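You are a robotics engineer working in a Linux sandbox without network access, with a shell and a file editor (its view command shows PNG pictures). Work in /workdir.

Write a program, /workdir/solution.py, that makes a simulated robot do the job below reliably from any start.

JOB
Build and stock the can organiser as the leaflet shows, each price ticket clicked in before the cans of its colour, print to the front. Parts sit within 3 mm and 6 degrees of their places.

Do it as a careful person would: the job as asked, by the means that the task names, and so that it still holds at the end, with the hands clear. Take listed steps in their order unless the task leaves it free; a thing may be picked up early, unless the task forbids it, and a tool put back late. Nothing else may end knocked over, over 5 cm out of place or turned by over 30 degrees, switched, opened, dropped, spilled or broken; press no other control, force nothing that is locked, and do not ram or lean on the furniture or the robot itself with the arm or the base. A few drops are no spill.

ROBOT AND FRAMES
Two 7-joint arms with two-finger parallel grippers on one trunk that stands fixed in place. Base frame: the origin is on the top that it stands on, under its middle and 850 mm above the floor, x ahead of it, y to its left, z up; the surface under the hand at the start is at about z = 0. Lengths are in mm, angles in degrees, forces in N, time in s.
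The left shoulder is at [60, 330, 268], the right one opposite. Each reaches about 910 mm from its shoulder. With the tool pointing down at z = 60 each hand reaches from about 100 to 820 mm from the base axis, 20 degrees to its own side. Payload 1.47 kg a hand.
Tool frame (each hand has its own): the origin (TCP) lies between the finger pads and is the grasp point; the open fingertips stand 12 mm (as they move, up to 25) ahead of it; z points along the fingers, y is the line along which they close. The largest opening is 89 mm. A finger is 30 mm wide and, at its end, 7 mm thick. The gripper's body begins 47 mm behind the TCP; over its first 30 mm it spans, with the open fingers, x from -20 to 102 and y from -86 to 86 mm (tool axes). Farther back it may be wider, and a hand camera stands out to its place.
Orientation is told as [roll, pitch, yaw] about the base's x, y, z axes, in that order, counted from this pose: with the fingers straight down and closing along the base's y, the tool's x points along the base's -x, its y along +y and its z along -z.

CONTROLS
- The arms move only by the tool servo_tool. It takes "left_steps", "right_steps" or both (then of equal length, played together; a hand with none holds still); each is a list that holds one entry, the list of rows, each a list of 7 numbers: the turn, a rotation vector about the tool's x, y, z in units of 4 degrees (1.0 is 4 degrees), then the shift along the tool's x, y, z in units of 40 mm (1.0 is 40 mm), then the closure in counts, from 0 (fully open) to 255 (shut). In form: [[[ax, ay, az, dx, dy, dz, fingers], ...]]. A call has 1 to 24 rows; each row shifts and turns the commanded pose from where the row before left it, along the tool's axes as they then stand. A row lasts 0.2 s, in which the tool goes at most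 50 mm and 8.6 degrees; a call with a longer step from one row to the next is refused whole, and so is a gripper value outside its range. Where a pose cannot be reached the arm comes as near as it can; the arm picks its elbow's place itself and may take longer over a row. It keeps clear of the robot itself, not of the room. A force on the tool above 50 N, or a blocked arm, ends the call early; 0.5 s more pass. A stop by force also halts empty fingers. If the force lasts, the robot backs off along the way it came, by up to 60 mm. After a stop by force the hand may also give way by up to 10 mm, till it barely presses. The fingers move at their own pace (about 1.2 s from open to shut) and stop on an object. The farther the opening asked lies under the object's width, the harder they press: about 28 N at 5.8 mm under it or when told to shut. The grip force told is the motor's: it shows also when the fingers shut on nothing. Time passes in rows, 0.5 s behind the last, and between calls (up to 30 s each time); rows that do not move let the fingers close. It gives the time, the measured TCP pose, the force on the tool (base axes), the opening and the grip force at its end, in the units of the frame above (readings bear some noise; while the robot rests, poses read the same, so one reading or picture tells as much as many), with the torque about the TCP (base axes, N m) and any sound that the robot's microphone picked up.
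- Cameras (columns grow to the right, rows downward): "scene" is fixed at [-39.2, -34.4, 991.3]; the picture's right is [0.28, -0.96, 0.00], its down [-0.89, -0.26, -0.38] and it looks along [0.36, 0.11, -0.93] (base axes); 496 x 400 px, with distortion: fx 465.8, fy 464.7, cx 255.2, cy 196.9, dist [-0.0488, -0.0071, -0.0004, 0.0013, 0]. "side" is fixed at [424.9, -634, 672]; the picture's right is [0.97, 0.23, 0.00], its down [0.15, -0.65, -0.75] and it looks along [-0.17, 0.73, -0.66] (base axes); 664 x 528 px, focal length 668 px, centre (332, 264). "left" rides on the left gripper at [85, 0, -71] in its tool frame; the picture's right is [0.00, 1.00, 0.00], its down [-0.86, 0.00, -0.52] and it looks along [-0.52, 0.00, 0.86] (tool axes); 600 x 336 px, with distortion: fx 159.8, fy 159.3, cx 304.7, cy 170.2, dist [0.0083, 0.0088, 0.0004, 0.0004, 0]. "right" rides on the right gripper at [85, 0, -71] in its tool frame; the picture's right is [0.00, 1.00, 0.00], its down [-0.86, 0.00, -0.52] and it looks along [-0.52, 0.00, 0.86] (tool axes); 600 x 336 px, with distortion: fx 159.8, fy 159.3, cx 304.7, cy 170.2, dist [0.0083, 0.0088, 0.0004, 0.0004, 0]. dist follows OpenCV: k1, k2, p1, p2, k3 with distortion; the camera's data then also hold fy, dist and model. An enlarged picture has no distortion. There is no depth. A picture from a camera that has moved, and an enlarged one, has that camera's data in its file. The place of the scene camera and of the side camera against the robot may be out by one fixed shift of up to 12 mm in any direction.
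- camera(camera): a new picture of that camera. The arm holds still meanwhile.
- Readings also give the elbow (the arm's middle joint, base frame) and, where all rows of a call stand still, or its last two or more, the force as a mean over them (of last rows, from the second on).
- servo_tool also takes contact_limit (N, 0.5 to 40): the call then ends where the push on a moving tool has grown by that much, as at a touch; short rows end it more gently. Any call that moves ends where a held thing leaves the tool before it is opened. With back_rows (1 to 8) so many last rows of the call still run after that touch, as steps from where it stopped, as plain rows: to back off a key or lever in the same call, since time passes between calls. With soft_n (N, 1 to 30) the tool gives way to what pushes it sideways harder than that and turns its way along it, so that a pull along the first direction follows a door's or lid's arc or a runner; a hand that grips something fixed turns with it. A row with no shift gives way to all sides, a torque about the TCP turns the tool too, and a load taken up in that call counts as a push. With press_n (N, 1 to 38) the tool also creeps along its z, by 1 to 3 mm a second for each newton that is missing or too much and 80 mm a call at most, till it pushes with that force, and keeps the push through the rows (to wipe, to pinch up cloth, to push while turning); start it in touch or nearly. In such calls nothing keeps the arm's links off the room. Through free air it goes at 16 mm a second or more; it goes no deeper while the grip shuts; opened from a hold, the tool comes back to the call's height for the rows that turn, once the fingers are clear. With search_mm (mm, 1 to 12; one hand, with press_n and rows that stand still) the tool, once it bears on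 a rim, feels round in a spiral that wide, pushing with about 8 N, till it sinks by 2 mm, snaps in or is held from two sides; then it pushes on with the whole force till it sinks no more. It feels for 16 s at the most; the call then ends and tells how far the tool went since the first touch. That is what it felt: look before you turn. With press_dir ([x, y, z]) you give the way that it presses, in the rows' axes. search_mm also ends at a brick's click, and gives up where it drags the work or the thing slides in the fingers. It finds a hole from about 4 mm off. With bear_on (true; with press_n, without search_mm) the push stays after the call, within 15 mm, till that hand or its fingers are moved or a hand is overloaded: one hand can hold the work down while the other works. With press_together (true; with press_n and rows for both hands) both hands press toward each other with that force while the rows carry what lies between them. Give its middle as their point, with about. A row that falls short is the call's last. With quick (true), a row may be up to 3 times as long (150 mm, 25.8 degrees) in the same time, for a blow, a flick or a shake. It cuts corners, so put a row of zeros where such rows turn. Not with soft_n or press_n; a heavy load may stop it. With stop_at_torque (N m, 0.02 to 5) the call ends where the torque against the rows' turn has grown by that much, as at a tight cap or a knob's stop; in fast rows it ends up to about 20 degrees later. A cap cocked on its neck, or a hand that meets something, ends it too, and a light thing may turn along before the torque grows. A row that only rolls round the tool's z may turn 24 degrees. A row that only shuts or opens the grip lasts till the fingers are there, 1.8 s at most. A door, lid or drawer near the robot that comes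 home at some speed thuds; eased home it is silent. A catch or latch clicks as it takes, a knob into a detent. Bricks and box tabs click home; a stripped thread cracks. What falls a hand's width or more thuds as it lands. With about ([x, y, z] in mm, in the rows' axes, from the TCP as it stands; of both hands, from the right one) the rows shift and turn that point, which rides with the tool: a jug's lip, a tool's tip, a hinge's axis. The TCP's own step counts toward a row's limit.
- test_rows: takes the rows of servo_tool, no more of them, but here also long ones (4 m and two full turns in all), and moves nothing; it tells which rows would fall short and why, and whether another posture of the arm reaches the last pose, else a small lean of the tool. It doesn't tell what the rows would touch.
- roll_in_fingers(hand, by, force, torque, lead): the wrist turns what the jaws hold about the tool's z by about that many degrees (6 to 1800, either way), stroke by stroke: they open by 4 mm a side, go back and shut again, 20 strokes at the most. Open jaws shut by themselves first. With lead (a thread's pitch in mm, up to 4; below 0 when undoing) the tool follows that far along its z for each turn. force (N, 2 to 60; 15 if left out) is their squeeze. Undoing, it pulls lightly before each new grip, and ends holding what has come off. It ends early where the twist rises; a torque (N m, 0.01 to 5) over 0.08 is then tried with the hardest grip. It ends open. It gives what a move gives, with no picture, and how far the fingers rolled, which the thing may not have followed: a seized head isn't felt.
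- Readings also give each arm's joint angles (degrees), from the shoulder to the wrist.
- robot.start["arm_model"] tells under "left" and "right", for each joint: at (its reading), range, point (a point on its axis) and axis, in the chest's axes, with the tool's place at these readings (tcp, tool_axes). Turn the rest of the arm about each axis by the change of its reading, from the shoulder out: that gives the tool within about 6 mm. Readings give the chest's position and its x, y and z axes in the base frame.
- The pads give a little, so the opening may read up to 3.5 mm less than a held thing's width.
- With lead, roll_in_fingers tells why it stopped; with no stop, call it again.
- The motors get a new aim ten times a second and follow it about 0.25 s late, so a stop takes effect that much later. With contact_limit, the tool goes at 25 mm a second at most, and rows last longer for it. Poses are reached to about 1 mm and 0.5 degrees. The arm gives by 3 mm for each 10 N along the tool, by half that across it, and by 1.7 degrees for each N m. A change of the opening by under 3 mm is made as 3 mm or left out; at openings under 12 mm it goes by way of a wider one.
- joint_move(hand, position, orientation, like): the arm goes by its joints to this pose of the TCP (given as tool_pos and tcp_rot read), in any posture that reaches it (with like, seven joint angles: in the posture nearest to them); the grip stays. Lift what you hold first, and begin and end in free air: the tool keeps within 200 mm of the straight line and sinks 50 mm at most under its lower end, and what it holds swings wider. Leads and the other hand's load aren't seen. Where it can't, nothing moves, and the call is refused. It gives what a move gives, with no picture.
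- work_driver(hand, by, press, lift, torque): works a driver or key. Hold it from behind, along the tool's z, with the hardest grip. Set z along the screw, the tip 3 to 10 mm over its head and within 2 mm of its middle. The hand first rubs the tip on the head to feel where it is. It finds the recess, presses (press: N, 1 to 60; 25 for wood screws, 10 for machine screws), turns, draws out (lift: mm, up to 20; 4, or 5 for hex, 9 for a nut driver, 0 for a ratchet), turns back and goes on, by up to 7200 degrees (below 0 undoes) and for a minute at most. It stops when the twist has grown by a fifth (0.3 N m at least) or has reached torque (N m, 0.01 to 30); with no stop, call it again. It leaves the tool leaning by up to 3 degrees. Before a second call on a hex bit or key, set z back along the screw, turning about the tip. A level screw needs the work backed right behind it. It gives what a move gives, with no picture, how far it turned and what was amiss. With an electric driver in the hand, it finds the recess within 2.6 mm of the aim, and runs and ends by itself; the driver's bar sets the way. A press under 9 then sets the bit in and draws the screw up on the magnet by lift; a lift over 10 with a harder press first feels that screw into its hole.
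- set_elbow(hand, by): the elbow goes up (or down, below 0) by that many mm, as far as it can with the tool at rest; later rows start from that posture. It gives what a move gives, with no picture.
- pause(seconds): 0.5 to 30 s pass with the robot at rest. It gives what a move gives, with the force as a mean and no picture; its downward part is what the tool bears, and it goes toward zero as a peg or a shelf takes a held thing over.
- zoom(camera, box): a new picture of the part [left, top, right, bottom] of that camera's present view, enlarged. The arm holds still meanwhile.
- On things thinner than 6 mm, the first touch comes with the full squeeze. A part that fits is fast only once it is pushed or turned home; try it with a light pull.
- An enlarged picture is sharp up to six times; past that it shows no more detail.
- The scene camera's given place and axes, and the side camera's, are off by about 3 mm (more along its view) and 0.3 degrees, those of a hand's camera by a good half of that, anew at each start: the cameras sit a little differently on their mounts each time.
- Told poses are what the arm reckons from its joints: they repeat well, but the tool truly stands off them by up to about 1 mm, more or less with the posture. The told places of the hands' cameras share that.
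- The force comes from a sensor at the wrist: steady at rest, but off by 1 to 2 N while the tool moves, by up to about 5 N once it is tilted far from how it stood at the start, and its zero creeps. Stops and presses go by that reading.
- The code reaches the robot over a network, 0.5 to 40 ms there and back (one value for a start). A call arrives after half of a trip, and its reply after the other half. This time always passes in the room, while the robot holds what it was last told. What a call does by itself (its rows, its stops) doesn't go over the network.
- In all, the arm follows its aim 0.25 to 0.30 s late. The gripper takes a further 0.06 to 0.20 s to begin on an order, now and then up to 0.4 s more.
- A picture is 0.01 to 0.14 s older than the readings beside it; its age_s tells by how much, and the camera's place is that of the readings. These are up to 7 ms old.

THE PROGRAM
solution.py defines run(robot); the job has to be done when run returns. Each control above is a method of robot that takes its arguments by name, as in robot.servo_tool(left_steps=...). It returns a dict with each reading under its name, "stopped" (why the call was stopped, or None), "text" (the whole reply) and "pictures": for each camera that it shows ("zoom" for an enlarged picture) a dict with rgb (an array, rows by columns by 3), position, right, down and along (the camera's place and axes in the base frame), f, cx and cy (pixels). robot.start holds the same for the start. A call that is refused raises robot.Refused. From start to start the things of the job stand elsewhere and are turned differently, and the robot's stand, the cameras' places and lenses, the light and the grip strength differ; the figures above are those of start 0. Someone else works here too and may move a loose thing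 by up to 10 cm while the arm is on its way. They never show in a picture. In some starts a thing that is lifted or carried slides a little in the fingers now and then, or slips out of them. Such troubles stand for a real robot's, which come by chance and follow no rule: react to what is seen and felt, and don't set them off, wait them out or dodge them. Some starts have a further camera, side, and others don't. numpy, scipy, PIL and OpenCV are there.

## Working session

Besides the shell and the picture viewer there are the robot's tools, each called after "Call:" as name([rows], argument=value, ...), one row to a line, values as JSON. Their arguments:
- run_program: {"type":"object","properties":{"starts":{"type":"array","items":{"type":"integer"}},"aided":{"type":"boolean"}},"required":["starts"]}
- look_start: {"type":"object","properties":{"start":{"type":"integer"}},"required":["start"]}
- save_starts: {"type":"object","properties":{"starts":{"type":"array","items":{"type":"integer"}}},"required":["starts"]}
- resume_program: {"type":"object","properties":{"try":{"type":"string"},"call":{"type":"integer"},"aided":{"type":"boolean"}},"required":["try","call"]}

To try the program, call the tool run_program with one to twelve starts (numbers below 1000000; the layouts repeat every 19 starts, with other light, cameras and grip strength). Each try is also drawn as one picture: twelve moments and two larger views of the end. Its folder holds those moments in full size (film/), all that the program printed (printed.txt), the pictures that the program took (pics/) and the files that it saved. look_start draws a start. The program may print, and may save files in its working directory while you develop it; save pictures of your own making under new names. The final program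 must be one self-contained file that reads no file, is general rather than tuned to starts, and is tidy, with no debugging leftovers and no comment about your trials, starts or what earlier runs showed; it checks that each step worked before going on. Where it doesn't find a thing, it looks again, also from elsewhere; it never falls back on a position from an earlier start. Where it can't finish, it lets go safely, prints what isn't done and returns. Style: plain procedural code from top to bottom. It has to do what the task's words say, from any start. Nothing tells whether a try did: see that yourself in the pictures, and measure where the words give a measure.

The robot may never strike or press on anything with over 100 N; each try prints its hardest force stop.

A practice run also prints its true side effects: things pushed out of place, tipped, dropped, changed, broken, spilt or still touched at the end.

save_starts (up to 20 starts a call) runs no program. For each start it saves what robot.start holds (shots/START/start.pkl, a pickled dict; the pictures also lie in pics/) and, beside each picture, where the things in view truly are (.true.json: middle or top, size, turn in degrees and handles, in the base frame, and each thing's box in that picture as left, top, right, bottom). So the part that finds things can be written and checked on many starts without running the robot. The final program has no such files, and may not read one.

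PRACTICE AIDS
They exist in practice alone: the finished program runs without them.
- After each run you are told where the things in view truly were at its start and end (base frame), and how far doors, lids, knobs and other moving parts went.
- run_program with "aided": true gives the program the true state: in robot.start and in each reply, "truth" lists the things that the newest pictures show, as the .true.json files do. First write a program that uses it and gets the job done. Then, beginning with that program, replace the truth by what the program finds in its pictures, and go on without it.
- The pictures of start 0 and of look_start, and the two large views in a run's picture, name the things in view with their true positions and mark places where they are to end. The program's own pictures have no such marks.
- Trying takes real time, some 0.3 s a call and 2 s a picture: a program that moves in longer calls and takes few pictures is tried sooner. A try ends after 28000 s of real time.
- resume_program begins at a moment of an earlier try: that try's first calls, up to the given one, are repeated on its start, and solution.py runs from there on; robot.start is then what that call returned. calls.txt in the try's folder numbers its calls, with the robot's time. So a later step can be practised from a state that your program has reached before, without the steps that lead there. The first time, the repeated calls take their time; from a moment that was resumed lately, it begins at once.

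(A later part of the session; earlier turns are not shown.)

```bash
cd /workdir && sed -n 401,772p src/e_job.py; cat src/z_dev.py; cat /tmp/ed.py
```

```text
    """Take the weight off the hand, open it, and rise."""
    held = cell.held[hand]
    if reading(cell, hand, "contact_force")[2] > 1.5:
        eased = cell.aim[hand].copy()
        eased[2, 3] = tool_pose(cell, hand)[2, 3] + 0.5
        servo(cell, hand, (eased, 5))
    log(cell, "  let go", reading(cell, hand, "contact_force"), verbose=True)  # DEV
    set_fingers(cell, hand, release_gap(held.width))
    cell.held[hand] = None
    rise(cell, hand, carry_height(cell, held.part))


def hand_over(cell, seat):
    """Pass the held part to the other hand, which takes it by a better grasp."""
    giver, taker = active_first(cell)
    held, plan = cell.held[giver], plan_hand_over(cell, seat)
    if plan is None:
        raise RuntimeError(f"no hand can bring the {held.part.kind} to its place")
    taking = held_part(held.part, plan.grasp)
    set_fingers(cell, taker, open_gap(taking.width))
    offered = plan.pose @ inverse(held.in_hand)
    if not arrive(cell, giver, plan.postures[giver]) or servo(cell, giver, (offered, 20)):
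        return
    goal = held.part.pose @ plan.grasp
    if holds(cell, giver) and arrive(cell, taker, plan.postures[taker]):
        if not servo(cell, taker, (goal @ shift(z=-40), 15)):
            servo(cell, taker, (goal, 4), contact_limit=7)
        log(cell, "  taker", (inverse(goal) @ tool_pose(cell, taker))[:3, 3], truth(cell, held.part))  # DEV
        if apart(tool_pose(cell, taker), goal)[0] < 3 and shut_on(cell, taker, taking.width):
            cell.held, cell.active = {giver: None, taker: taking}, taker
        empty = other(cell.active)
        set_fingers(cell, empty, release_gap(held.width) if empty == giver else open_gap(taking.width))
        servo(cell, empty, (cell.aim[empty] @ shift(z=-30), 7), (cell.aim[empty] @ shift(z=-70), 20))
        log(cell, "HANDED OVER", cell.active == taker)  # DEV
    take_turn(cell, cell.active)


def is_caught(cell, hand):
    """Feel whether the tabs of the held part are in their slots: there they cannot be moved aside."""
    held, bottom = cell.held[hand], tool_pose(cell, hand)[2, 3]
    aside = held.part.pose[:3, 0 if held.part.kind == "divider" else 1] * (7, 7, 0)
    # Friction would pass for a slot, so the hand first rises until the part has really come clear.
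    for _ in range(4):
        if tool_pose(cell, hand)[2, 3] < bottom + 1:
            servo(cell, hand, (shift(z=2.5) @ cell.aim[hand], 5))
    start = cell.aim[hand] = tool_pose(cell, hand)
    caught = servo(cell, hand, (shift(*aside) @ start, 1), contact_limit=4) is not None
    log(cell, "  caught", caught, tool_pose(cell, hand)[:3, 3] - start[:3, 3], reading(cell, hand, "contact_force"))  # DEV
    servo(cell, hand, (start, 5), (shift(z=bottom - start[2, 3]) @ start, 3))
    return caught


def find_slot(cell, hand, goal):
    """Bring the tabs of the held part into their slots, feeling for them if need be."""
    along = unit((goal @ cell.held[hand].in_hand)[:3, 0] * (1, 1, 0))
    for offset in (0, 5, -5, 10, -10):
        aim = shift(*along * offset) @ goal
        above = come_down(cell, hand, aim, TAB_DEPTH + SAG + 6, 12)
        log(cell, "  down", above, offset, reading(cell, hand, "contact_force"), cell.heard)  # DEV
        if above is None or not holds(cell, hand):
            return False
        # A part that stops too high either stands on the rim or has slid down in the fingers.
        if above > 2.5 and (above < 7.5 or is_caught(cell, hand)):
            press_down(cell, hand, 3, press_n=10)
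        elif above > 2.5 and "sank" not in press_down(cell, hand, 2, press_n=12, search_mm=4):
            if holds(cell, hand) and "snap" not in cell.heard and not is_caught(cell, hand):
                rise(cell, hand, 14)
                continue
        return holds(cell, hand)
    return False


def click_home(cell, hand):
    """Press the held ticket down until it clicks, or at least holds against a light pull."""
    for force in (14, 22, 32):
        if "snap" not in cell.heard and holds(cell, hand):
            press_down(cell, hand, 5, press_n=force)
    if "snap" in cell.heard or not holds(cell, hand):
        return "snap" in cell.heard
    servo(cell, hand, (shift(z=0.5) @ tool_pose(cell, hand), 3))
    return servo(cell, hand, (shift(z=5) @ cell.aim[hand], 0.5), contact_limit=3) is not None


def insert(cell, hand, seat, click):
    """Lower the held part into a place. Returns whether it went home."""
    goal = seat @ inverse(cell.held[hand].in_hand)
    cell.heard = []
    if cell.held[hand].part.kind == "can":
        above = come_down(cell, hand, goal, 100, 12)
        log(cell, "  down", above, reading(cell, hand, "contact_force"), cell.heard)  # DEV
        return above is not None and above < SAG + 5 and holds(cell, hand)
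    return find_slot(cell, hand, goal) and (not click or click_home(cell, hand))


def deliver(cell, step, stopover, fallen):
    """Carry the held part to its seat, or to a stopover, and put it in. Returns False if it slips out."""
    part, misses = cell.held[cell.active].part, 0
    for _ in range(9):
        hand, held, seat = cell.active, cell.held[cell.active], seat_pose(cell.base, step)
        if not holds(cell, hand):
            return False
        if part.kind != "can" and held.width > 9 and (fallen or misses):
            see_load(cell, hand)
        # A fallen can is first stood on the tray, where it can be measured and taken from above.
        on_tray = free_slots(cell, part) if fallen and part.kind == "can" and stopover is None else []
        on_tray.sort(key=lambda slot: np.linalg.norm(slot[:3, 3] - SHOULDERS[other(hand)]))
        plan = None if on_tray else plan_delivery(cell, hand, held, seat if stopover is None else stopover)
        if plan is None or misses == 2:
            slots = stopovers(cell, part, seat) if in_reach(cell, part, seat) else free_slots(cell, part)
            slots = (slot for slot in slots if plan_delivery(cell, hand, held, slot))
            stopover, misses = next(slots, None) if tilt_of(held.in_hand @ DOWN) < 50 else None, 0
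            log(cell, "NO DELIVERY", stopover)  # DEV
            if stopover is None and plan is None:
                hand_over(cell, on_tray[0] if on_tray else seat)
        elif not arrive(cell, hand, plan.posture):
            continue
        elif stopover is None and not see_base(cell):
            find_base(cell)
        else:
            look(cell, hand, part.pose, (90, 90, 50)) if "truth" in cell.readings else None  # DEV
            log(cell, "  load", truth(cell, part))  # DEV
            over = cell.aim[hand]
            seat = (seat_pose(cell.base, step) if stopover is None else stopover) @ turn("z", plan.spin)
            if insert(cell, hand, seat, click=part.kind == "ticket" and stopover is None):
                let_go(cell, hand)
                part.pose, part.step = seat, step if stopover is None else None
                return True
            if not holds(cell, hand):
                let_go(cell, hand)
                return False
            rise(cell, hand, over[2, 3] - cell.aim[hand][2, 3])
            misses += 1
    raise RuntimeError(f"the {part.kind} does not go into its place")


# ---------------------------------------------------------------------------------------------
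# The job

def misfit(cell, part, pose):
    """How far the middle of a part at this pose is from where it belongs."""
    middle = shift(z=SIZES[part.kind][2] / 2)
    return apart(pose @ middle, seat_pose(cell.base, part.step) @ middle)[0]


def overhang(cell, part, pose):
    """How far the top of a plate at this pose stands behind its slot, or before it."""
    top = transform(pose, [(0, 0, SIZES[part.kind][2])])
    return transform(inverse(seat_pose(cell.base, part.step)), top)[0, 1]


def is_off(cell, part, pose, limit=1.6):
    """Whether a can stands too far aside, or a plate leans in its slot."""
    if part.kind == "can":
        return misfit(cell, part, pose) > limit
    return part.kind in PLATES and abs(overhang(cell, part, pose)) > 1.45 * limit


def look_from_behind(cell, part):
    """Bring a camera over a part in the organiser, from where the cans hide least. Returns whether it did."""
    poses = [upright(*part.pose[:2, 3], 250, yaw_of(cell.base) + yaw) @ shift(30) @ DOWN
             for yaw in range(105, 256, 25)]
    return any(hover(cell, hand, poses) for hand in active_first(cell))


def move_can(cell, part):
    """Move a can over to the middle of its place. Returns whether a hand could get at it."""
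    plan = plan_transfer(cell, part, part.pose)
    if plan and grip(cell, plan):
        pose = upright(*seat_pose(cell.base, part.step)[:3, 3], yaw_of(part.pose))
        servo(cell, plan.hand, (shift(z=2) @ cell.aim[plan.hand], 2))
        come_down(cell, plan.hand, pose @ inverse(cell.held[plan.hand].in_hand), 2, 5)
        let_go(cell, plan.hand)
        part.pose = pose
    return plan is not None


def push_upright(cell, part):
    """Push a leaning plate upright with the side of the fingers. Returns whether a hand could get at it."""
    seat, gap, stroke, height = seat_pose(cell.base, part.step), 16, 11, 70
    away = seat[:3, 1] * np.sign(overhang(cell, part, part.pose))
    top = shift(*away * (FINGER_WIDTH / 2 + 2 + stroke)) @ seat @ shift(z=SIZES[part.kind][2] - 10)
    for lean, hand in product((0, 25, -25), active_first(cell)):
        tools = np.array([top @ turn("zy", (spin, lean)) @ DOWN @ shift(z=-fingertip(gap)) for spin in (90, -90)])
        if hover(cell, hand, tools[room_for(obstacles(cell, part), tools, gap) > 1], height):
            break
    else:
        return False
    over = cell.aim[hand]
    beside = shift(z=-height) @ over
    set_fingers(cell, hand, gap)
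    above = come_down(cell, hand, beside, 16, 0)
    if above is not None and above < 4:
        servo(cell, hand, (shift(*away * -stroke) @ beside, 1), contact_limit=5)
        log(cell, "  pushed", (tool_pose(cell, hand) - beside)[:3, 3], reading(cell, hand, "contact_force"))  # DEV
        servo(cell, hand, (beside, 3))
    rise(cell, hand, over[2, 3] - cell.aim[hand][2, 3])
    part.pose = seat
    return look_from_behind(cell, part)


def settle(cell, part):
    """Check a part that has been put in, and right it if need be. One that is out of its place is loose again."""
    stocked = any(item.kind == "can" and item.step is not None for item in cell.parts)
    for tries_left in (3, 2, 1, 0):
        # Once there are cans, they may hide a plate or a ticket.
        if not see_part(cell, part) and (part.kind == "can" or not stocked):
            if not see_base(cell):
                find_base(cell)
            find_again(cell, part, part.pose[:3, 3])
        log(cell, "  check", inverse(seat_pose(cell.base, part.step)) @ part.pose, misfit(cell, part, part.pose), overhang(cell, part, part.pose))  # DEV
        backwards = part.kind == "ticket" and apart(part.pose, seat_pose(cell.base, part.step))[1] > 90
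        if misfit(cell, part, part.pose) > 7 or backwards or not stands(part):
            log(cell, "OUT OF ITS PLACE")  # DEV
            part.step = None
            return
        if not tries_left or not is_off(cell, part, part.pose):
            return
        log(cell, "RIGHTING", part.step)  # DEV
        righting = move_can if part.kind == "can" else push_upright
        if not righting(cell, part):
            return


def inspect(cell, kinds):
    """Look the organiser over from two sides, and see to the parts of these kinds that seem to be off."""
    parts = [part for part in cell.parts if part.step is not None and part.kind in kinds]
    measured = []
    for _, view in islice(views_over(cell, cell.base[:3, 3], (230, 230, 111), 270), 2):
        pose, share = fit_base(cell, view, cell.base)
        if share > 0.45:
            move_base(cell, pose)
            measured.append([measure_part(view, part) for part in parts])
            log(cell, "inspect", share, [pose is not None and (misfit if part.kind == "can" else overhang)(cell, part, pose) for part, pose in zip(parts, measured[-1])])  # DEV
    for part, poses in zip(parts, zip(*measured)):
        off = [is_off(cell, part, pose) for pose in poses if pose is not None]
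        if (all(off) or any(off) and part.kind in PLATES) and look_from_behind(cell, part):
            log(cell, "suspect", part.step)  # DEV
            settle(cell, part)


def make_room(cell):
    """Slide the base, by the foot of a plate in it, to where the hands can reach all of its places."""
    handles = [part for part in cell.parts if part.step is not None and part.kind in ("tall stop", "divider")]
    goal = cell.base[0, 3] + (best_slide(cell) if handles else 0)
    # The best handle is pulled square to its face, on a line through the middle of the base.
    handles.sort(key=lambda part: abs(part.pose[1, 3] - cell.base[1, 3]) + 100 * abs(part.pose[0, 0]))
    for handle in handles[:2] * 2:
        slide = goal - cell.base[0, 3]
        if abs(slide) < 8 or handle.step is None:
            continue
        plan = plan_transfer(cell, handle, shift(slide) @ levelled(handle.pose), deeper=SIZES[handle.kind][2] - 47)
        if plan and grip(cell, plan):
            hand, start, before = plan.hand, tool_pose(cell, plan.hand), handle.pose
            servo(cell, hand, (shift(slide + 8 * np.sign(slide)) @ cell.aim[hand], 2), contact_limit=38)
            log(cell, "  slid", tool_pose(cell, hand)[:3, 3] - start[:3, 3], reading(cell, hand, "contact_force"))  # DEV
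            servo(cell, hand, (shift(-7 * np.sign(slide)) @ cell.aim[hand], 2))
            move = shift(*(tool_pose(cell, hand) - start)[:2, 3])
            let_go(cell, hand)
            handle.pose = before
            move_base(cell, move @ cell.base)
            if not see_base(cell):
                find_base(cell)
            settle(cell, handle)


def try_step(cell, step):
    """Fetch a part and put it in, or get as far with that as the parts allow."""
    kind, colour = LEAFLET[step][:2]
    plan = plan_step(cell, step)
    if kind in PLATES and (not plan or plan.cost > 22 and stands(plan.part)):
        make_room(cell)
        plan = plan_step(cell, step)
    if not plan and not any(cell.failed.values()):
        raise RuntimeError(f"no hand can bring a {colour} {kind} to its place")
    if not plan:
        cell.failed = {hand: [] for hand in HANDS}
        return
    part = plan.part
    log(cell, step, part.kind, part.colour, plan.hand, "lean", plan.lean, "cost", plan.cost, "TIGHT" * (cell.margins != MARGINS[0]), plan.stopover)  # DEV
    if plan.stroke:
        drag(cell, plan)
    if plan.stroke or not grip(cell, plan):
        return
    origin, fallen = part.pose, not stands(part)
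    if not fallen and all(apart(origin, slot)[0] > 20 for _, slot in cell.vacated):
        cell.vacated.append((kind, levelled(origin)))
    rise(cell, plan.hand, carry_height(cell, part))
    if not deliver(cell, step, plan.stopover, fallen):
        log(cell, "SLIPPED OUT", cell.heard)  # DEV
        last = part.pose[:3, 3]
        cell.held, part.pose = dict.fromkeys(HANDS), origin
        if fallen or np.linalg.norm((last - origin[:3, 3])[:2]) > 20:
            find_again(cell, part, last)
        # A can that falls on the organiser may knock its plates askew.
        if kind == "can" and np.linalg.norm((last - cell.base[:3, 3])[:2]) < 170:
            inspect(cell, PLATES)
    elif part.step is not None:
        settle(cell, part)


def open_steps(cell):
    done = [part.step for part in cell.parts]
    return [step for step in range(len(LEAFLET)) if step not in done]


def build(cell, end):
    """Do the leaflet's steps before this one, each until its part sits in its place."""
    tries = [0] * end
    while min(open_steps(cell), default=end) < end:
        step = open_steps(cell)[0]
        tries[step] += 1
        if tries[step] > 16:
            raise RuntimeError(f"the {LEAFLET[step][0]} could not be put in")
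        try_step(cell, step)


def do_job(cell):
    """Put the plates in and look them over, then the same with the cans and tickets."""
    build(cell, sum(kind in PLATES for kind, *_ in LEAFLET))
    make_room(cell)
    inspect(cell, PLATES)
    build(cell, len(LEAFLET))
    inspect(cell, ("can", "tall stop"))
    build(cell, len(LEAFLET))


def set_down(cell):
    """Put what a hand still holds back where it came from, or else on what is below it."""
    hand, held = cell.active, cell.held[cell.active]
    if held and holds(cell, hand):
        plans = (plan_delivery(cell, hand, held, slot) for slot in free_slots(cell, held.part))
        over_rack = postures(hand, upright(*cell.anchor[:2] - (0, 130 * (hand == "right")), 230) @ DOWN)
        for posture in [plan.posture for plan in plans if plan] + list(over_rack[:4]):
            if arrive(cell, hand, posture):
                break
        servo(cell, hand, (shift(z=-cell.aim[hand][2, 3]) @ cell.aim[hand], 4), contact_limit=5)
        let_go(cell, hand)
    cell.held = dict.fromkeys(HANDS)


def report(cell):
    crooked = [part.step for part in cell.parts
               if part.step is not None and is_off(cell, part, part.pose, TOLERANCE)]
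    undone = [f"{LEAFLET[step][1]} {LEAFLET[step][0]}" for step in sorted(open_steps(cell) + crooked)]
    print("Not in place: " + ", ".join(undone) if undone else "The organiser is built and stocked.")


def new_cell(robot):
    """All that is known about the robot and its surroundings."""
    cell = SimpleNamespace(robot=robot, readings=dict(robot.start), heard=[], active="right", rest={},
                           held=dict.fromkeys(HANDS), counts=dict.fromkeys(HANDS, 0), corrections={},
                           failed={hand: [] for hand in HANDS}, margins=MARGINS[0],
                           anchor=None, carriers={}, base=None, parts=[], vacated=[])
    cell.aim = {hand: tool_pose(cell, hand) for hand in HANDS}
    cell.mounts = {hand: inverse(cell.aim[hand]) @ camera_pose(robot.start["pictures"][hand]) for hand in HANDS}
    return cell


def run(robot):
    cell = new_cell(robot)
    try:
        survey(cell)
        do_job(cell)
    except Exception as trouble:
        log(cell, "TROUBLE", __import__("traceback").format_exc())  # DEV
        print("Stopped:", trouble)
        set_down(cell)
    for hand in cell.rest:
        if np.abs(joints_of(cell, hand) - cell.rest[hand]).max() > 5:
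            travel(cell, hand, cell.rest[hand])
    report(cell)
    log(cell, "end", _time.time() - _T0)  # DEV


import time as _time
_T0 = _time.time()
def _fmt(x):
    if isinstance(x, np.ndarray) and x.shape == (4, 4):
        return "<%.1f %.1f %.1f|%.1f>" % (*x[:3, 3], yaw_of(x))
    if isinstance(x, np.ndarray) and x.ndim == 0: x = float(x)
    if isinstance(x, (np.ndarray, list, tuple)):
        return "(" + " ".join(_fmt(v) for v in x) + ")"
    if isinstance(x, (float, np.floating)):
        return ("%.2f" if abs(x) < 1 else "%.1f") % x
    return str(x)
def log(cell, *items, verbose=False):
    with open("log.txt", "a") as f:
        f.write("%4.0f #%d v%d %s%s\n" % (cell.readings["t"], _N[0], len(_V) - 1, "~" if verbose else "", " ".join(_fmt(x) for x in items)))
def heard(cell):
    return {k: v for k, v in cell.readings.items() if "sound" in k or "heard" in k}
def truth(cell, part, pose=None):
    things = cell.readings.get("truth")
    if not things: return ""
    things = things["things"] if isinstance(things, dict) else things
    c = transform(part.pose if pose is None else pose, [(0, 0, (SIZES[part.kind][2] - (0 if part.kind == "can" else TAB_DEPTH)) / 2)])[0]
    t = min(things, key=lambda t: np.linalg.norm(t["centre"] - c))
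    d = np.round(t["centre"] - c, 1)
    if np.linalg.norm(d) > 45: return ""
    return "true d%s yaw %d tilt %s" % (_fmt(d), (t["yaw"] - yaw_of(part.pose if pose is None else pose) + 90) % 180 - 90, t.get("tilt"))
_N = [0]
_call = call
def call(cell, control, **arguments):
    reply = _call(cell, control, **arguments)
    _N[0] += 1
    with open("replies.txt", "a") as f:
        f.write("#%d %s %s\n%s\n" % (_N[0], control, str(arguments)[:420], reply["text"][:1500]))
    if reply["stopped"] and ("contact_limit" not in arguments or "held" in reply["stopped"]): log(cell, "STOP", control, reply["stopped"][:110], verbose="it sank" in reply["stopped"])
    if reply.get("heard") not in (None, "snap"): log(cell, "HEARD", reply["heard"])
    return reply
import pickle as _pickle, copy as _copy, sys as _sys
_V = []
_look = look
def look(cell, camera, pose=None, size=None):
    view = _look(cell, camera, pose, size)
    state = _copy.deepcopy({k: v for k, v in vars(cell).items() if k not in ("robot", "readings")})
    state["readings"] = {k: v for k, v in cell.readings.items() if k != "pictures"}
    _V.append(dict(state=state, camera=camera, why=_sys._getframe(1).f_code.co_name, covers=list(view.covers)))
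    with open("views.pkl", "ab") as f: _pickle.dump(_V[-1], f)
    return view
import re
def sub(path, old, new):
    s=open(path).read(); assert s.count(old)==1,(path,old,s.count(old)); open(path,'w').write(s.replace(old,new))
A,B,C,D,E=['/workdir/src/'+n for n in ('a_model.py','b_plan.py','c_move.py','d_see.py','e_job.py')]
```

```bash
cd /workdir && sed -n 1,330p src/b_plan.py
```

```text
# ---------------------------------------------------------------------------------------------
# Planning

def other(hand):
    return "left" if hand == "right" else "right"


def active_first(cell):
    return cell.active, other(cell.active)


def imagine(record, **changes):
    return SimpleNamespace(**{**vars(record), **changes})


def with_moved(cell, part, pose):
    """The cell and a part in it as they would be, were that part at this pose."""
    moved = imagine(part, pose=pose)
    return imagine(cell, parts=[moved if item is part else item for item in cell.parts]), moved


def travel_time(a, b):
    change = np.abs(a - b)
    return (change.max(-1) + 0.15 * change.sum(-1)) / 60


def detours(hand, start, goal, seed):
    """Postures over two others and round the way between them, nearest first. Higher seeds stray farther."""
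    rng = np.random.default_rng(seed)
    share, spread = rng.uniform((0, 4 + 6 * seed), (1, 35), (400, 1, 2)).transpose(2, 0, 1)
    stops = start + share * (goal - start) + spread * rng.normal(size=(400, 7))
    for end in (start, goal):
        raised = np.array([shift(z=z) for z in (40, 90, 150)]) @ link_frames(hand, end)[0, 7]
        stops = np.r_[stops, follow(hand, [end] * 3, raised, 8)[0]]
    stops = stops[in_range(stops) & (link_frames(hand, stops)[:, 7, 2, 2] < -0.5)]
    return stops[np.argsort(travel_time(start, stops) + travel_time(stops, goal))]


def route(cell, hand, start, goal):
    """Postures to pass on the way to the goal, each reached by a straight joint move, or None."""
    held = cell.held[hand]
    blocks = obstacles(cell, held and held.part, spread=12)
    idle = arm_as_balls(cell, other(hand), joints_of(cell, other(hand)))
    load = load_balls(held.part.kind, held.in_hand) if held else ()
    balls = np.array([*tool_balls(round(float(reading(cell, hand, "finger_gap")))), *load])

    def spare(joints):
        tools = link_frames(hand, joints)[:, 7]
        return np.c_[tool_gaps(blocks, tools, balls) - 8, arm_gaps(blocks, hand, joints, idle, load) - 15]

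    def free(a, b):
        joints = np.linspace(a, b, int(np.abs(a - b).max() / 3) + 3)
        allowed = np.minimum(spare(joints[[0, -1]]).min(0), 0) - 2
        return all((spare(some) > allowed).all() for some in (joints[1::5], joints))

    if free(start, goal):
        return [goal]
    from_start, to_goal = [], []
    for seed in range(4):
        stops = detours(hand, start, goal, seed)
        for stop in stops[spare(stops).min(1) > 8][:120]:
            first, second = free(start, stop), free(stop, goal)
            if first and second:
                return [stop, goal]
            from_start += [stop] * first
            to_goal += [stop] * second
        for a, b in sorted(product(from_start, to_goal), key=lambda pair: travel_time(*pair))[:120]:
            if free(a, b):
                return [a, b, goal]
    return None


def stances(blocks, hand, idle, pose, offset):
    """Postures this far off a pose from which the servo can go straight to it, with costs."""
    top = joints = postures(hand, shift(*offset) @ pose)
    fine, cost = np.ones(len(top), bool), np.zeros(len(top))
    for rest in np.linspace(offset, 0, int(np.ceil(np.linalg.norm(offset) / 45)) + 1):
        if not fine.any():
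            return top[:0], cost[:0]
        joints, reached, agility = follow(hand, joints, shift(*rest) @ pose, 3)
        room = arm_gaps(blocks, hand, joints, idle).min(1)
        fine &= reached & in_range(joints) & (room > 6) & (agility > 0.06)
        margin = np.minimum(joints - JOINT_LOW, JOINT_HIGH - joints).min(1)
        cost = np.maximum(cost, np.maximum(45 - room, 0) ** 2 / 150 + np.maximum(0.2 - agility, 0) * 40
                          + np.maximum(8 - margin, 0) / 4 + np.abs(joints[:, [2, 4]]).sum(1) / 90)
    return top[fine], cost[fine]


def rest_posture(cell, hand):
    """A high posture as far out as there is room, with the bulge of the shoulder turned to the back."""
    blocks = obstacles(cell)
    joints = np.array([(85, -8, heading - 85, 85, 0, 95, -130) for heading in range(-25, 30, 5)], float)
    frames = link_frames(hand, joints)
    room = np.minimum(gaps(blocks, *link_balls(hand, frames, range(2, 6))),
                      tool_gaps(blocks, frames[:, 7], tool_balls(FULL_GAP))).min(1)
    return joints[np.argmax(np.minimum(room, 50))]


def grasp(kind, spin, lean):
    """The tool's pose in the part's frame, leaning about the line along which the fingers close."""
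    if kind == "ticket":
        # By its two ends, and a little to the front, where the dividers leave room.
        hold = upright(0, -4, SIZES[kind][2] + 2, spin + 90)
    else:
        hold = upright(0, 0, SIZES[kind][2] - 14, spin)
    return hold @ turn("y", lean) @ DOWN @ shift(z=-10)


def leans(kind):
    sizes = (7, 10, 14, 20, 30) if kind == "ticket" else (15, 30, 45)
    return [0] + [side * size for size in sizes for side in (1, -1)]


def by_fingertips(pose, lean, gap):
    """The tool's pose when its fingertips just reach a pose: with their foremost corner, if it leans."""
    back = fingertip(gap) + 4 * np.tan(np.radians(abs(lean))) + 0.4
    return pose @ turn("y", lean) @ shift(np.sign(lean) * (FINGER_WIDTH / 2 - 4), 0, -back)


def can_grasps():
    """Every way to hold a can by its sides, each with a cost."""
    found = [(grasp("can", spin, 0), 0) for spin in range(0, 360, 90)]
    places = product((25, 40, 55, 70, 85), (45, 65, 90, 115, 135), (1, -1))
    for (z, lean, side), roll, spin, back in product(places, (0, 8, -8, 18, -18, 30, -30), (0, 180), (8, 16)):
        tool = upright(0, 0, z, roll + spin) @ turn("y", side * lean) @ DOWN @ shift(z=-back)
        found.append((tool, abs(z - 55) / 10 + abs(roll) / 8 + back / 3))
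    return found


def plate_grasps(kind):
    """Every way to hold a plate or ticket, each with a cost: by its faces from any side, or by two edges."""
    width, thickness, height = SIZES[kind]
    found = [(grasp(kind, spin, lean), abs(lean) / 5 + spin % 180 / 20)
             for lean in leans(kind) for spin in range(0, 360, 90 if "stop" in kind else 180)]
    sides = ([(x, height - 14, 0) for x in {0, *TABS[kind]}] + [(x, 0, 180) for x in TABS[kind]]
             + [(side * (width / 2 - 14), height / 2, side * 90) for side in (1, -1)])
    for (x, z, side), lean, spin, back in product(sides, (0, 25, -25, 45, -45), (0, 180), (10, 21)):
        tool = shift(x, 0, z) @ turn("y", side + lean) @ turn("z", spin) @ DOWN @ shift(z=-back)
        found.append((tool, abs(lean) / 5 + back / 3))
    pinches = [(height - spans(kind)[2] / 2, spin) for spin in (0, 180)]
    pinches += product((3, 15, height - 12), (90, -90)) if width < FULL_GAP else ()
    for (z, spin), face, lean, depth in product(pinches, (90, -90), (0, 15, -15, 35, -35), (thickness / 2, 10)):
        tips = shift(z=z) @ turn("x", face) @ turn("z", spin) @ shift(z=depth)
        span = grip_width(kind, tips)
        found.append((by_fingertips(tips, lean, span), abs(lean) / depth + 12 - depth / 2 + max(span - 75, 0)))
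    return found


@lru_cache(None)
def all_grasps(kind):
    """The grasps that leave room between a part and the palm, each with a cost."""
    found = can_grasps() if kind == "can" else plate_grasps(kind)
    palm = tool_balls(FULL_GAP)[tool_balls(FULL_GAP)[:, 2] < -50]
    body = part_block(SimpleNamespace(kind=kind, pose=shift()))
    room = tool_gaps([body], np.array([tool for tool, _ in found]), palm)[:, 0]
    return [option for option, free in zip(found, room) if free > 3]


def spans(kind):
    """The sizes of a part through its middle, with the tab if it has one there."""
    return np.add(SIZES[kind], (0, 0, TAB_DEPTH * (0 in TABS[kind])))


def grip_width(kind, tool):
    """How wide a part is between the fingers, given the tool's pose in its frame."""
    return spans(kind)[np.argmax(np.abs(tool[:3, 1]))]


def open_gap(width):
    return min(width + (18 if width < 9 else 11), FULL_GAP)


def release_gap(width):
    return min(width + (12 if width < 9 else 6), FULL_GAP)


def held_part(part, tool):
    return SimpleNamespace(part=part, in_hand=inverse(tool), width=grip_width(part.kind, tool))


def stands(part):
    return tilt_of(part.pose) < 8


def middle_of(part):
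    return transform(part.pose, [(0, 0, SIZES[part.kind][2] / 2)])[0]


def laid_flat(part):
    """The pose of a fallen plate or ticket, were it turned about its middle until it lay flat."""
    up, middle = (0, 0, np.copysign(1, part.pose[2, 1])), shift(*middle_of(part))
    slant = Rotation.align_vectors([up], [part.pose[:3, 1]])[0].as_rotvec(degrees=True)
    return middle @ nudge([0, 0, 0, *slant]) @ inverse(middle) @ part.pose


def grasp_frame(part):
    """A part that nearly stands straight, or nearly lies flat, is taken as if it did so exactly."""
    if stands(part):
        return levelled(part.pose)
    return laid_flat(part) if apart(part.pose, laid_flat(part))[1] < 5 else part.pose


def carry_height(cell, part):
    """How far a part is lifted to pass over everything between its two places."""
    tallest = max(SIZES[item.kind][2] for item in cell.parts
                  if item.kind != "can" or part.kind in ("can", "ticket"))
    return tallest + SAG + 4 + (0 if part.kind == "can" else TAB_DEPTH)


def spins_of(kind):
    return np.arange(0, 360, 3.75 if kind == "can" else 180)


def way_in(tools):
    """The steepest direction from which the open fingers can slide over a part."""
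    closing = tools[..., :3, 1]
    return unit((0, 0, 1) - closing * closing[..., 2:])


def room_for(blocks, tools, gap, distances=(0, 12, 30, 60)):
    """The room that the open hand has at these distances on its way in to each of the poses."""
    poses = np.tile(tools, (len(distances), 1, 1, 1))
    poses[..., :3, 3] += np.multiply.outer(distances, way_in(tools))
    return tool_gaps(blocks, poses.reshape(-1, 4, 4), tool_balls(gap)).min(1).reshape(-1, len(tools)).min(0)


def grips_alone(cell, part, tool):
    """Whether the fingers would shut on this part alone, where it has fallen against another or another on it."""
    others = [part_block(item) for item in cell.parts
              if item is not part and part.kind != "can" and not (stands(item) and stands(part))]
    return (tool_gaps(others, (grasp_frame(part) @ tool)[None], tool_balls(grip_width(part.kind, tool))) > 3).all()


def untried(cell, hand, joints):
    """Which of these postures are unlike those that have failed."""
    failed = np.reshape(cell.failed[hand], (-1, 7))
    return (np.abs(joints[:, None] - failed).max(2) > 12).all(1)


def stances_over(cell, hand, part, tool, room):
    """Postures over a pose of the tool that have not failed before: rows of joint angles and cost."""
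    idle = arm_as_balls(cell, other(hand), cell.rest[other(hand)])
    joints, cost = stances(obstacles(cell, part), hand, idle, tool, (0, 0, carry_height(cell, part)))
    return np.c_[joints, cost + max(9 - room, 0) ** 2 / 5][untried(cell, hand, joints)]


def stations(cell, hand, part, tools, gap, wanted=()):
    """Ways to stand over these poses of the tool, one for each spin of a part: spin, posture and cost."""
    spins, room = spins_of(part.kind), room_for(obstacles(cell, part), tools, gap)
    chosen, found = [], []
    for i in np.argsort(-room):
        distinct = all(abs(wrapped(spins[i] - spin)) > 25 for spin in chosen)
        if room[i] > np.clip(room.max() - 1, -1, 1.5) and (distinct or spins[i] % 180 in wanted):
            chosen.append(spins[i])
            found += [(spins[i], *row) for row in stances_over(cell, hand, part, tools[i], room[i])]
    return np.reshape(found, (-1, 9))


def turning_cost(kind, angles):
    """A ticket has to face the front, a can had better, and a plate is the same on both faces."""
    half_round, otherwise = {"ticket": (1e6, 1e6), "can": (18, 24)}.get(kind, (0, 1e6))
    return np.select([angles % 360 == 0, angles % 180 == 0], [0, half_round], otherwise)


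def new_plan(part, hand, tool, posture, cost):
    return SimpleNamespace(part=part, hand=hand, grasp=tool, posture=posture, cost=cost,
                           stroke=None, stopover=None)


def plan_transfer(cell, part, seat, deeper=0):
    """Choose the hand, the grasp and the posture for taking a part that is to go to a pose, or None."""
    best = None
    for lean in leans(part.kind):
        grasps = shift(z=-deeper) @ np.array([grasp(part.kind, spin, lean) for spin in spins_of(part.kind)])
        width = grip_width(part.kind, grasps[0])
        for hand in active_first(cell):
            effort = abs(lean) / 5 + (hand != cell.active) * 3
            if best and best.cost < effort + 9 or not all(grips_alone(cell, part, tool) for tool in grasps[:2]):
                continue
            puts = stations(cell, hand, part, seat @ grasps, release_gap(width))
            if not len(puts):
                continue
            picks = stations(cell, hand, part, grasp_frame(part) @ grasps, open_gap(width), puts[:, 0] % 180)
            if not len(picks):
                continue
            cost = (effort + turning_cost(part.kind, picks[:, None, 0] - puts[:, 0])
                    + (picks[:, 8] + travel_time(joints_of(cell, hand), picks[:, 1:8]))[:, None]
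                    + puts[:, 8] + travel_time(picks[:, None, 1:8], puts[:, 1:8]))
            i, j = np.unravel_index(np.argmin(cost), cost.shape)
            if cost[i, j] < (best.cost if best else 1e3):
                tool = shift(z=-deeper) @ grasp(part.kind, picks[i, 0], lean)
                best = new_plan(part, hand, tool, picks[i, 1:8], cost[i, j])
                best.lean, best.put, best.spin = lean, puts[j, 1:8], picks[i, 0] - puts[j, 0]  # DEV
    return best


def plan_delivery(cell, hand, held, seat):
    """The spin that a held part will have at a pose, the posture over it and the cost, or None."""
    kind = held.part.kind
    tools = np.array([seat @ turn("z", spin) @ inverse(held.in_hand) for spin in spins_of(kind)])
    if tilt_of(tools[0] @ DOWN) > 50:
        return None
    puts = stations(cell, hand, held.part, tools, release_gap(held.width), wanted=[0])
    cost = puts[:, 8] + turning_cost(kind, puts[:, 0]) + travel_time(joints_of(cell, hand), puts[:, 1:8])
    if not len(puts) or cost.min() > 1e3:
        return None
    best = puts[np.argmin(cost)]
    return SimpleNamespace(spin=best[0], posture=best[1:8], cost=cost.min())


def in_reach(cell, part, seat):
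    """Whether any hand could put a part into a seat, once it held it from the top."""
    return any(plan_delivery(cell, hand, held_part(part, grasp(part.kind, spin, lean)), seat)
               for lean in leans(part.kind) for hand in HANDS for spin in (0, 180))


def hands_clear(kind, giving, taking):
    """Whether one hand can take a part by one grasp while the other holds it by another."""
    def gap(a, b):
        return (cdist(transform(giving, a[:, :3]), transform(taking, b[:, :3])) - a[:, 3:] - b[:, 3]).min()

    fingers = tool_balls(release_gap(grip_width(kind, giving))), tool_balls(open_gap(grip_width(kind, taking)))
    return gap(*fingers) > 4 and gap(body_balls(FULL_GAP), body_balls(50)) > 29


@lru_cache(None)
def relay_grasps(kind):
    """The grasps from the top, and the grasps from which a part can be passed on to one of those."""
```

```bash
cd /workdir && sed -n 331,608p src/b_plan.py; cat src/c_move.py
```

```text
    tops = [shift(x) @ grasp(kind, spin, lean) for x, spin, lean in product(TABS[kind], (0, 180), (0, 25, -25))]
    tops = tops or [grasp(kind, spin, 0) for spin in range(0, 360, 90)]
    return tops, [tool for tool, _ in all_grasps(kind) if any(hands_clear(kind, tool, top) for top in tops)]


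def hand_overs(kind, tool):
    """How often a part that is held by this grasp has to change hands before it is held from the top."""
    if tilt_of(tool @ DOWN) < 50:
        return 0
    for count, grasps in enumerate(relay_grasps(kind), 1):
        if any(hands_clear(kind, tool, taking) for taking in grasps):
            return count
    return np.inf


def plan_pick_up(cell, part, seat):
    """Choose the hand, the grasp and the posture for picking up a part however it lies, or None."""
    if not in_reach(cell, part, seat):
        return None
    blocks, pose, lowest = obstacles(cell, part), grasp_frame(part), 0
    if part.kind != "can":
        lowest = transform(pose, profile(part.kind))[:, 2].min() - abs(pose[2, 1]) * SIZES[part.kind][1] / 2
    floor = block(shift(*pose[:2, 3], min(lowest, CARRIER_TOP) - 50), (400, 400, 50))
    options = []
    for tool, cost in all_grasps(part.kind):
        tilt, gap = tilt_of(pose @ tool @ DOWN), open_gap(grip_width(part.kind, tool))
        fits = tilt < 62 and room_for(blocks + [floor], (pose @ tool)[None], gap)[0] > 0.5
        if fits and grips_alone(cell, part, tool):
            room = room_for(blocks, (pose @ tool)[None], gap, (6, 18, 36, 60))[0]
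            options.append((20 + cost + tilt / 8 + 10 * hand_overs(part.kind, tool), tool, room))
    best = None
    for (effort, tool, room), hand in product(sorted(options, key=lambda option: option[0]), HANDS):
        if effort + 3 > (best.cost if best else 1e3):
            break
        if hand_overs(part.kind, tool) == 0 and not plan_delivery(cell, hand, held_part(part, tool), seat):
            effort += 12
        for row in stances_over(cell, hand, part, pose @ tool, room):
            if not best or effort + row[7] < best.cost:
                best = new_plan(part, hand, tool, row[:7], effort + row[7])
                best.lean = "fallen", tilt_of(pose @ tool @ DOWN), hand_overs(part.kind, tool), grip_width(part.kind, tool), room, len(options)  # DEV
    return best


def drag_paths(cell, part):
    """Some ways along which a fallen part can slide, shortest first, each as a list of shifts."""
    balls = np.insert(edge_points(profile(part.kind), part.colour, 6)[:, :3], 3, 2, axis=1)
    blocks = obstacles(cell, part)[1:]
    # It is kept away from the edges of the top, behind the robot and beyond the rack.
    x, y, _ = middle_of(part)
    spots = [spot for spot in product(range(-300, 301, 12), repeat=2)
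             if spot[0] >= min(-40 - x, 0) and spot[1] <= max(cell.anchor[1] + 75 - y, 0)]
    room = tool_gaps(blocks, np.array([shift(*spot) for spot in spots]) @ part.pose, balls)
    allowed = np.minimum(room[spots.index((0, 0))] - 4, 2 if cell.margins == MARGINS[0] else -3)
    free = {spot for spot, gap in zip(spots, room) if (gap > allowed).all()} - {(0, 0)}
    paths = [[(0, 0)]]
    for path in paths:
        for step in sorted(product((-12, 0, 12), repeat=2), key=np.linalg.norm):
            spot = tuple(np.add(path[-1], step))
            if spot in free:
                free.remove(spot)
                paths.append(path + [spot])
    paths = [path for path in paths[:560] if len(path) > 2]
    return paths[::len(paths) // 60 + 1]


def pushing(part, path):
    """The stroke that pushes a fallen part along the start of a path, from the ground behind it."""
    move, middle = np.array(path[:6][-1]), middle_of(part)
    way = unit(move)
    rim = transform(part.pose, edge_points(profile(part.kind), part.colour, 2)[:, :3])
    rim = rim[np.abs((rim - middle)[:, :2] @ (way[1], -way[0])) < 10]
    rear = rim[np.argmin(rim[:, :2] @ way)]
    start = middle[:2] + way * ((rear - middle)[:2] @ way - 22)
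    points = [(*start, level + 1.5) for level in (0, CARRIER_TOP, BASE_SIZE[2]) if level < rear[2]]
    return SimpleNamespace(starts=[(point, point[2]) for point in points], press=0,
                           path=np.linspace((0, 0), move + 12 * way, 7))


def drawing(part, path):
    """The stroke that draws a fallen part along a path by pressing on it, best where it is highest."""
    width, thickness, height = SIZES[part.kind]
    points = list(product((0, 12 - width / 2, width / 2 - 12), (0,), (height / 2, 8, height - 8)))
    points = transform(part.pose, points) + (0, 0, thickness / 2)
    costs = np.linalg.norm(points - middle_of(part), axis=1) / 8 - points[:, 2]
    return SimpleNamespace(starts=list(zip(points, costs)), press=8, path=path[:8])


def plan_stroke(cell, part, stroke):
    """Choose the hand, its pose and the posture for a stroke with the shut fingertips, or None."""
    options = sorted(product(stroke.starts, range(0, 360, 30), (0, 20, -20, 40, -40, 55, -55)),
                     key=lambda option: option[0][1] + abs(option[2]) / 5)
    way_up = [shift(*stroke.path[-1], share * carry_height(cell, part)) for share in (0.5, 1)]
    blocks, moves = obstacles(cell, part), np.array([shift(*spot) for spot in stroke.path] + way_up)
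    for ((point, _), yaw, lean), hand in product(options, active_first(cell)):
        tool = by_fingertips(upright(*point, yaw) @ DOWN, lean, 0)
        if not stroke.press and room_for([part_block(part)], tool[None], 0)[0] < 2:
            continue
        room = room_for(blocks, moves @ tool, 0, (3 if stroke.press else 0, 30, 60)).min()
        rows = stances_over(cell, hand, part, tool, room) if room > 1 else ()
        idle = arm_as_balls(cell, other(hand), cell.rest[other(hand)])
        for row in sorted(rows, key=lambda row: row[7])[:4]:
            joints, reached, _ = follow(hand, [row[:7]] * len(moves), moves @ tool, 12)
            if (reached & in_range(joints)).all() and arm_gaps(blocks, hand, joints, idle).min() > 12:
                plan = new_plan(part, hand, inverse(grasp_frame(part)) @ tool, row[:7], row[7])
                return imagine(plan, stroke=stroke)
    return None


def plan_drag(cell, part, seat):
    """Plan to slide a fallen plate or ticket toward the nearest place where it can be picked up, or None."""
    paths = drag_paths(cell, part) if in_reach(cell, part, seat) else []

    def can_be_picked_up(path):
        middle = middle_of(part) + (*path[-1], 0)
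        on_carrier = any(is_over(carrier, middle) for carrier in cell.carriers.values())
        drop = middle[2] - CARRIER_TOP * on_carrier - SIZES[part.kind][1] / 2
        return plan_pick_up(*with_moved(cell, part, shift(*path[-1], -drop) @ laid_flat(part)), seat)

    useful = list(islice(filter(can_be_picked_up, paths), 6))
    for means, path in product((drawing, pushing) if part.stuck % 2 else (pushing, drawing), useful):
        plan = plan_stroke(cell, part, means(part, path))
        log(cell, "  drag path", means.__name__, path, plan and (plan.hand, tilt_of(grasp_frame(part) @ plan.grasp @ DOWN)))  # DEV
        if plan:
            plan.lean = means.__name__  # DEV
            return plan
    return None


def plan_shove(cell, part, seat):
    """Plan to push a fallen can lengthwise to the nearest place where it can be picked up, or None."""
    axis, middle = unit(part.pose[:3, 2] * (1, 1, 0)), middle_of(part)
    blocks, balls = obstacles(imagine(cell, anchor=None), part), ball_row((0, 0, 24), (0, 0, 87), 18, 16)
    for distance, way in product(range(20, 240, 15), (axis, -axis)):
        path = np.linspace(0 * way, (distance + 20) * way, 9)
        if tool_gaps(blocks, np.array([shift(*spot) for spot in path]) @ part.pose, balls).min() < 0:
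            continue
        if plan_pick_up(*with_moved(cell, part, shift(*distance * way) @ part.pose), seat):
            aside = np.cross(way, (0, 0, 1))
            starts = [(middle - 77 * way + off * aside - (0, 0, 4), abs(off)) for off in (0, 12, -12)]
            plan = plan_stroke(cell, part, SimpleNamespace(starts=starts, press=0, path=path[:, :2]))
            log(cell, "  shove", distance, way, plan and (plan.hand, tilt_of(grasp_frame(part) @ plan.grasp @ DOWN)))  # DEV
            if plan:
                plan.lean = "shove"  # DEV
                return plan
    return None


def strain(joints):
    return np.abs((joints - EASY_JOINTS) / EASY_SPAN).max(1)


def plan_meeting(cell, part, grasps):
    """Where in the air both hands can hold a part by these grasps: its pose, and the postures to start from."""
    left, right = grasps["left"], grasps["right"]
    across = unit(right[:3, 2] - left[:3, 2])
    ahead = unit(np.cross(left[:3, 2] + 0.01 * left[:3, 0], across))
    middle = shift(*(left[:3, 3] + right[:3, 3]) / 2)
    middle[:3, :3] = np.transpose([ahead, across, np.cross(ahead, across)])
    rng = np.random.default_rng(0)
    draws = rng.uniform((300, -130, 270, -45, -65, -50), (450, 130, 430, 45, 65, 50), (1200, 6))
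    poses = np.array([nudge(draw) for draw in draws]) @ inverse(middle)
    blocks, strains = obstacles(cell, part), np.zeros(len(poses))
    for hand in HANDS:
        tools = poses @ grasps[hand]
        joints, reached = solve_arm(hand, np.tile(EASY_JOINTS, (len(poses), 1)), tools @ shift(z=-35))
        free = tool_gaps(blocks, tools, tool_balls(FULL_GAP)).min(1) > 25
        strains = np.maximum(strains, np.where(reached & free, strain(joints), np.inf))
    for pose in poses[np.argsort(strains)[:min(15, np.sum(strains < 1.3))]]:
        idle, starts = arm_as_balls(cell, other(cell.active), cell.rest[other(cell.active)]), {}
        for hand in active_first(cell):
            tool = pose @ grasps[hand]
            joints, cost = stances(blocks, hand, idle, tool, -70 * tool[:3, 2])
            usable = (strain(joints) < 1) & untried(cell, hand, joints)
            if not usable.any():
                break
            starts[hand] = joints[usable][np.argmin(cost[usable])]
            idle = arm_as_balls(cell, hand, follow(hand, [starts[hand]], tool, 6)[0][0])
        if len(starts) == 2:
            log(cell, "  meeting", strains.min(), pose, starts["left"], starts["right"])  # DEV
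            return pose, starts
    log(cell, "  no meeting", strains.min())  # DEV
    return None


def plan_hand_over(cell, seat):
    """The grasp with which the other hand is to take over the held part, and where they meet, or None."""
    held, taker = cell.held[cell.active], other(cell.active)
    kind, giving, options = held.part.kind, inverse(held.in_hand), []
    for taking, cost in all_grasps(kind):
        if hands_clear(kind, giving, taking):
            delivery = plan_delivery(cell, taker, held_part(held.part, taking), seat)
            cost += delivery.cost if delivery else 60 + 20 * abs(hand_overs(kind, taking) - 1)
            options.append((cost, taking))
    log(cell, "  hand-over options", len(options), sorted(option[0] for option in options)[:3])  # DEV
    for _, taking in sorted(options, key=lambda option: option[0])[:20]:
        meeting = plan_meeting(cell, held.part, {cell.active: giving, taker: taking})
        if meeting:
            return SimpleNamespace(grasp=taking, pose=meeting[0], postures=meeting[1])
    return None


def seat_pose(base, step):
    _, _, x, y, yaw = LEAFLET[step]
    return base @ upright(x, y, 0, yaw)


def spare_parts(cell, step):
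    """The loose parts that would do for a step: those that lie about, then the farthest first."""
    def order(part):
        distance = apart(part.pose, cell.base)[0]
        return stands(part) and part.misses > 1, stands(part) and distance > 120, -distance

    parts = [part for part in cell.parts if part.step is None and (part.kind, part.colour) == LEAFLET[step][:2]]
    return sorted(parts, key=order)


def free_slots(cell, part):
    """The places in the rack or on the tray where such a part has stood, and none stands now."""
    others = [item.pose for item in cell.parts if item is not part]
    return [slot for kind, slot in cell.vacated
            if kind == part.kind and all(apart(slot, pose)[0] > 35 for pose in others)]


def stopovers(cell, part, seat):
    """The free slots from which a part could be taken to its seat."""
    for slot, spin in product(free_slots(cell, part), (0, 180) if part.kind == "ticket" else (0,)):
        if plan_transfer(*with_moved(cell, part, slot @ turn("z", spin)), seat):
            yield slot @ turn("z", spin)


def plan_stopover(cell, part, seat):
    """Plan to bring a part to a slot from which it can be taken to its seat, or None."""
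    for slot in stopovers(cell, part, seat):
        plan = plan_transfer(cell, part, slot)
        if plan:
            return imagine(plan, stopover=slot)
    return None


def plan_step(cell, step):
    """Plan the next move for a step, with as much room to the furniture as can be had, or None."""
    seat = seat_pose(cell.base, step)
    for ranks in ((0, 1), (2,)):
        for margins, rank, part in product(MARGINS, ranks, spare_parts(cell, step)):
            cell.margins = margins
            slide = plan_shove if part.kind == "can" else plan_drag
            planners = ((plan_transfer, plan_stopover, plan_pick_up) if stands(part) else
                        (plan_pick_up, slide) if part.misses < 2 else (slide, plan_pick_up))
            plan = rank < len(planners) and planners[rank](cell, part, seat)
            if plan:
                return plan
    return None


def hardest_step(cell, base, limit):
    """The cost of the hardest outer part that is still to come, were the base at this pose."""
    worst = 0
    for step in reversed(range(len(LEAFLET))):
        kind, _, _, y, _ = LEAFLET[step]
        spare = [part for part in spare_parts(cell, step) if stands(part)][-1:]
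        if spare and kind != "can" and abs(y) >= 66 and worst < limit:
            built = [SimpleNamespace(kind=LEAFLET[i][0], pose=seat_pose(base, i)) for i in range(step)]
            plan = plan_transfer(imagine(cell, base=base, parts=built + spare), spare[0], seat_pose(base, step))
            worst = max(worst, plan.cost if plan else np.inf)
    return worst


def best_slide(cell):
    """How far ahead the base has to be slid so that the hands can reach all of its places."""
    best, lowest = 0, np.inf
    for distance in (0, 25, -25, 45, -45, 70, 100, 130):
        if lowest < 22 or abs(distance) > 45 and lowest < np.inf:
            break
        cost = hardest_step(cell, shift(distance) @ cell.base, lowest - 4)
        if cost < lowest - 4:
            best, lowest = distance, cost
        log(cell, "   slide", distance, cost)  # DEV
    return best


# ---------------------------------------------------------------------------------------------
# Moving

def call(cell, control, **arguments):
    """Use one of the robot's controls and keep its readings."""
    reply = getattr(cell.robot, control)(**arguments)
    cell.readings.update(reply)
    cell.heard += [sound for sound in ("snap", "thud") if sound in str(reply.get("heard"))]
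    for hand, held in cell.held.items():
        if held:
            held.part.pose = tool_pose(cell, hand) @ held.in_hand
    return reply


def reading(cell, hand, name):
    return np.array(cell.readings[f"{hand}_{name}"], float)


def joints_of(cell, hand):
    return reading(cell, hand, "joint angles")


def tool_pose(cell, hand):
    return shift(*reading(cell, hand, "tool_pos")) @ turn("xyz", reading(cell, hand, "tcp_rot")) @ DOWN


def holds(cell, hand):
    return reading(cell, hand, "finger_gap") > 0.7 * cell.held[hand].width - 1.3


def counts_for(gap):
    return int(np.clip(round((FULL_GAP - gap) / GAP_PER_COUNT), 0, SHUT))


def servo_rows(cell, hand, rows, **options):
    """Play rows of turn and shift with the fingers as last ordered. Returns why they were stopped."""
    rows = [[*map(float, row), cell.counts[hand]] for row in rows]
    for first in range(0, len(rows), 24):
        reply = call(cell, "servo_tool", **{f"{hand}_steps": [rows[first:first + 24]]}, **options)
        if reply["stopped"]:
            cell.aim[hand] = tool_pose(cell, hand)
            return reply["stopped"]
    return None


def servo(cell, hand, *legs, **options):
    """Move in straight lines. Each leg is a pose and the length of a row on the way to it."""
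    rows = []
    for goal, stride in legs:
        step = inverse(cell.aim[hand]) @ goal
        twist = Rotation.from_matrix(step[:3, :3]).as_rotvec()
        distance, angle = apart(cell.aim[hand], goal)
        count = int(np.ceil(max(distance / stride, angle / 8, 1)))
        for i in range(count):
            along = Rotation.from_rotvec(-twist * i / count).apply(step[:3, 3])
            rows.append(np.r_[np.degrees(twist) / 4, along / 40] / count)
        cell.aim[hand] = goal
    return servo_rows(cell, hand, rows, **options)


def set_fingers(cell, hand, gap):
    if cell.counts[hand] != counts_for(gap):
        cell.counts[hand] = counts_for(gap)
        servo_rows(cell, hand, [np.zeros(6)])


def travel(cell, hand, goal):
    """Bring an arm to a posture on a way that is clear. Returns why it was stopped."""
    corners = route(cell, hand, joints_of(cell, hand), goal)
    if corners is None:
        log(cell, "NO WAY", hand, joints_of(cell, hand), goal)  # DEV
        return "no clear way"
    # Only on short moves does the arm surely keep to the straight line between two postures.
    stops = [joints_of(cell, hand)]
    for corner in corners:
        places = link_frames(hand, np.linspace(stops[-1], corner, 9))[:, 7, :3, 3]
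        length = np.linalg.norm(np.diff(places, axis=0), axis=1).sum()
        count = int(max(length / 230, np.abs(corner - stops[-1])[:6].max() / 50)) + 1
        stops += list(np.linspace(stops[-1], corner, count + 1)[1:])
    for joints in stops[1:]:
        pose = link_frames(hand, joints)[0, 7]
        angles = Rotation.from_matrix((pose @ DOWN)[:3, :3]).as_euler("xyz", degrees=True)
        try:
            reply = call(cell, "joint_move", hand=hand, position=pose[:3, 3].tolist(),
                         orientation=angles.tolist(), like=joints.tolist())
        except cell.robot.Refused as refusal:
            log(cell, "REFUSED", hand, joints, str(refusal)[:200])  # DEV
            return str(refusal)
        cell.aim[hand] = tool_pose(cell, hand) if reply["stopped"] else pose
        if reply["stopped"] or np.abs(joints_of(cell, hand) - joints)[4:].max() > 60:
            return reply["stopped"] or "the arm took another posture"
    return None


def arrive(cell, hand, posture):
    """Travel to a posture, and note it as one to avoid if that fails. Returns whether the arm is there."""
    stopped = travel(cell, hand, posture)
    if stopped and (not cell.held[hand] or holds(cell, hand)):
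        cell.failed[hand].append(posture)
    return not stopped


def take_turn(cell, hand):
    """Make room for this arm by sending the other one to its rest."""
    if np.abs(joints_of(cell, other(hand)) - cell.rest[other(hand)]).max() > 5:
        stopped = travel(cell, other(hand), cell.rest[other(hand)])
        if stopped:
            raise RuntimeError(f"the {other(hand)} arm cannot get out of the way: {stopped}")
        cell.rest[other(hand)] = joints_of(cell, other(hand))
    cell.active = hand


def hover(cell, hand, poses, height=0):
    """Bring a hand this high over the one of these poses that is easiest to take. Returns whether it did."""
    blocks = obstacles(cell)
    idle = arm_as_balls(cell, other(hand), cell.rest[other(hand)])
    options = []
    for pose in poses:
        if tool_gaps(blocks, shift(z=height) @ pose[None], tool_balls(FULL_GAP)).min() > 10:
            joints, cost = stances(blocks, hand, idle, pose, (0, 0, height))
            options += zip(cost + travel_time(joints_of(cell, hand), joints), joints)
    if options:
        take_turn(cell, hand)
    for _, joints in sorted(options, key=lambda option: option[0])[:3]:
        stopped = travel(cell, hand, joints)
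        if not stopped or "blocked" in stopped:
            return not stopped
    return False
```

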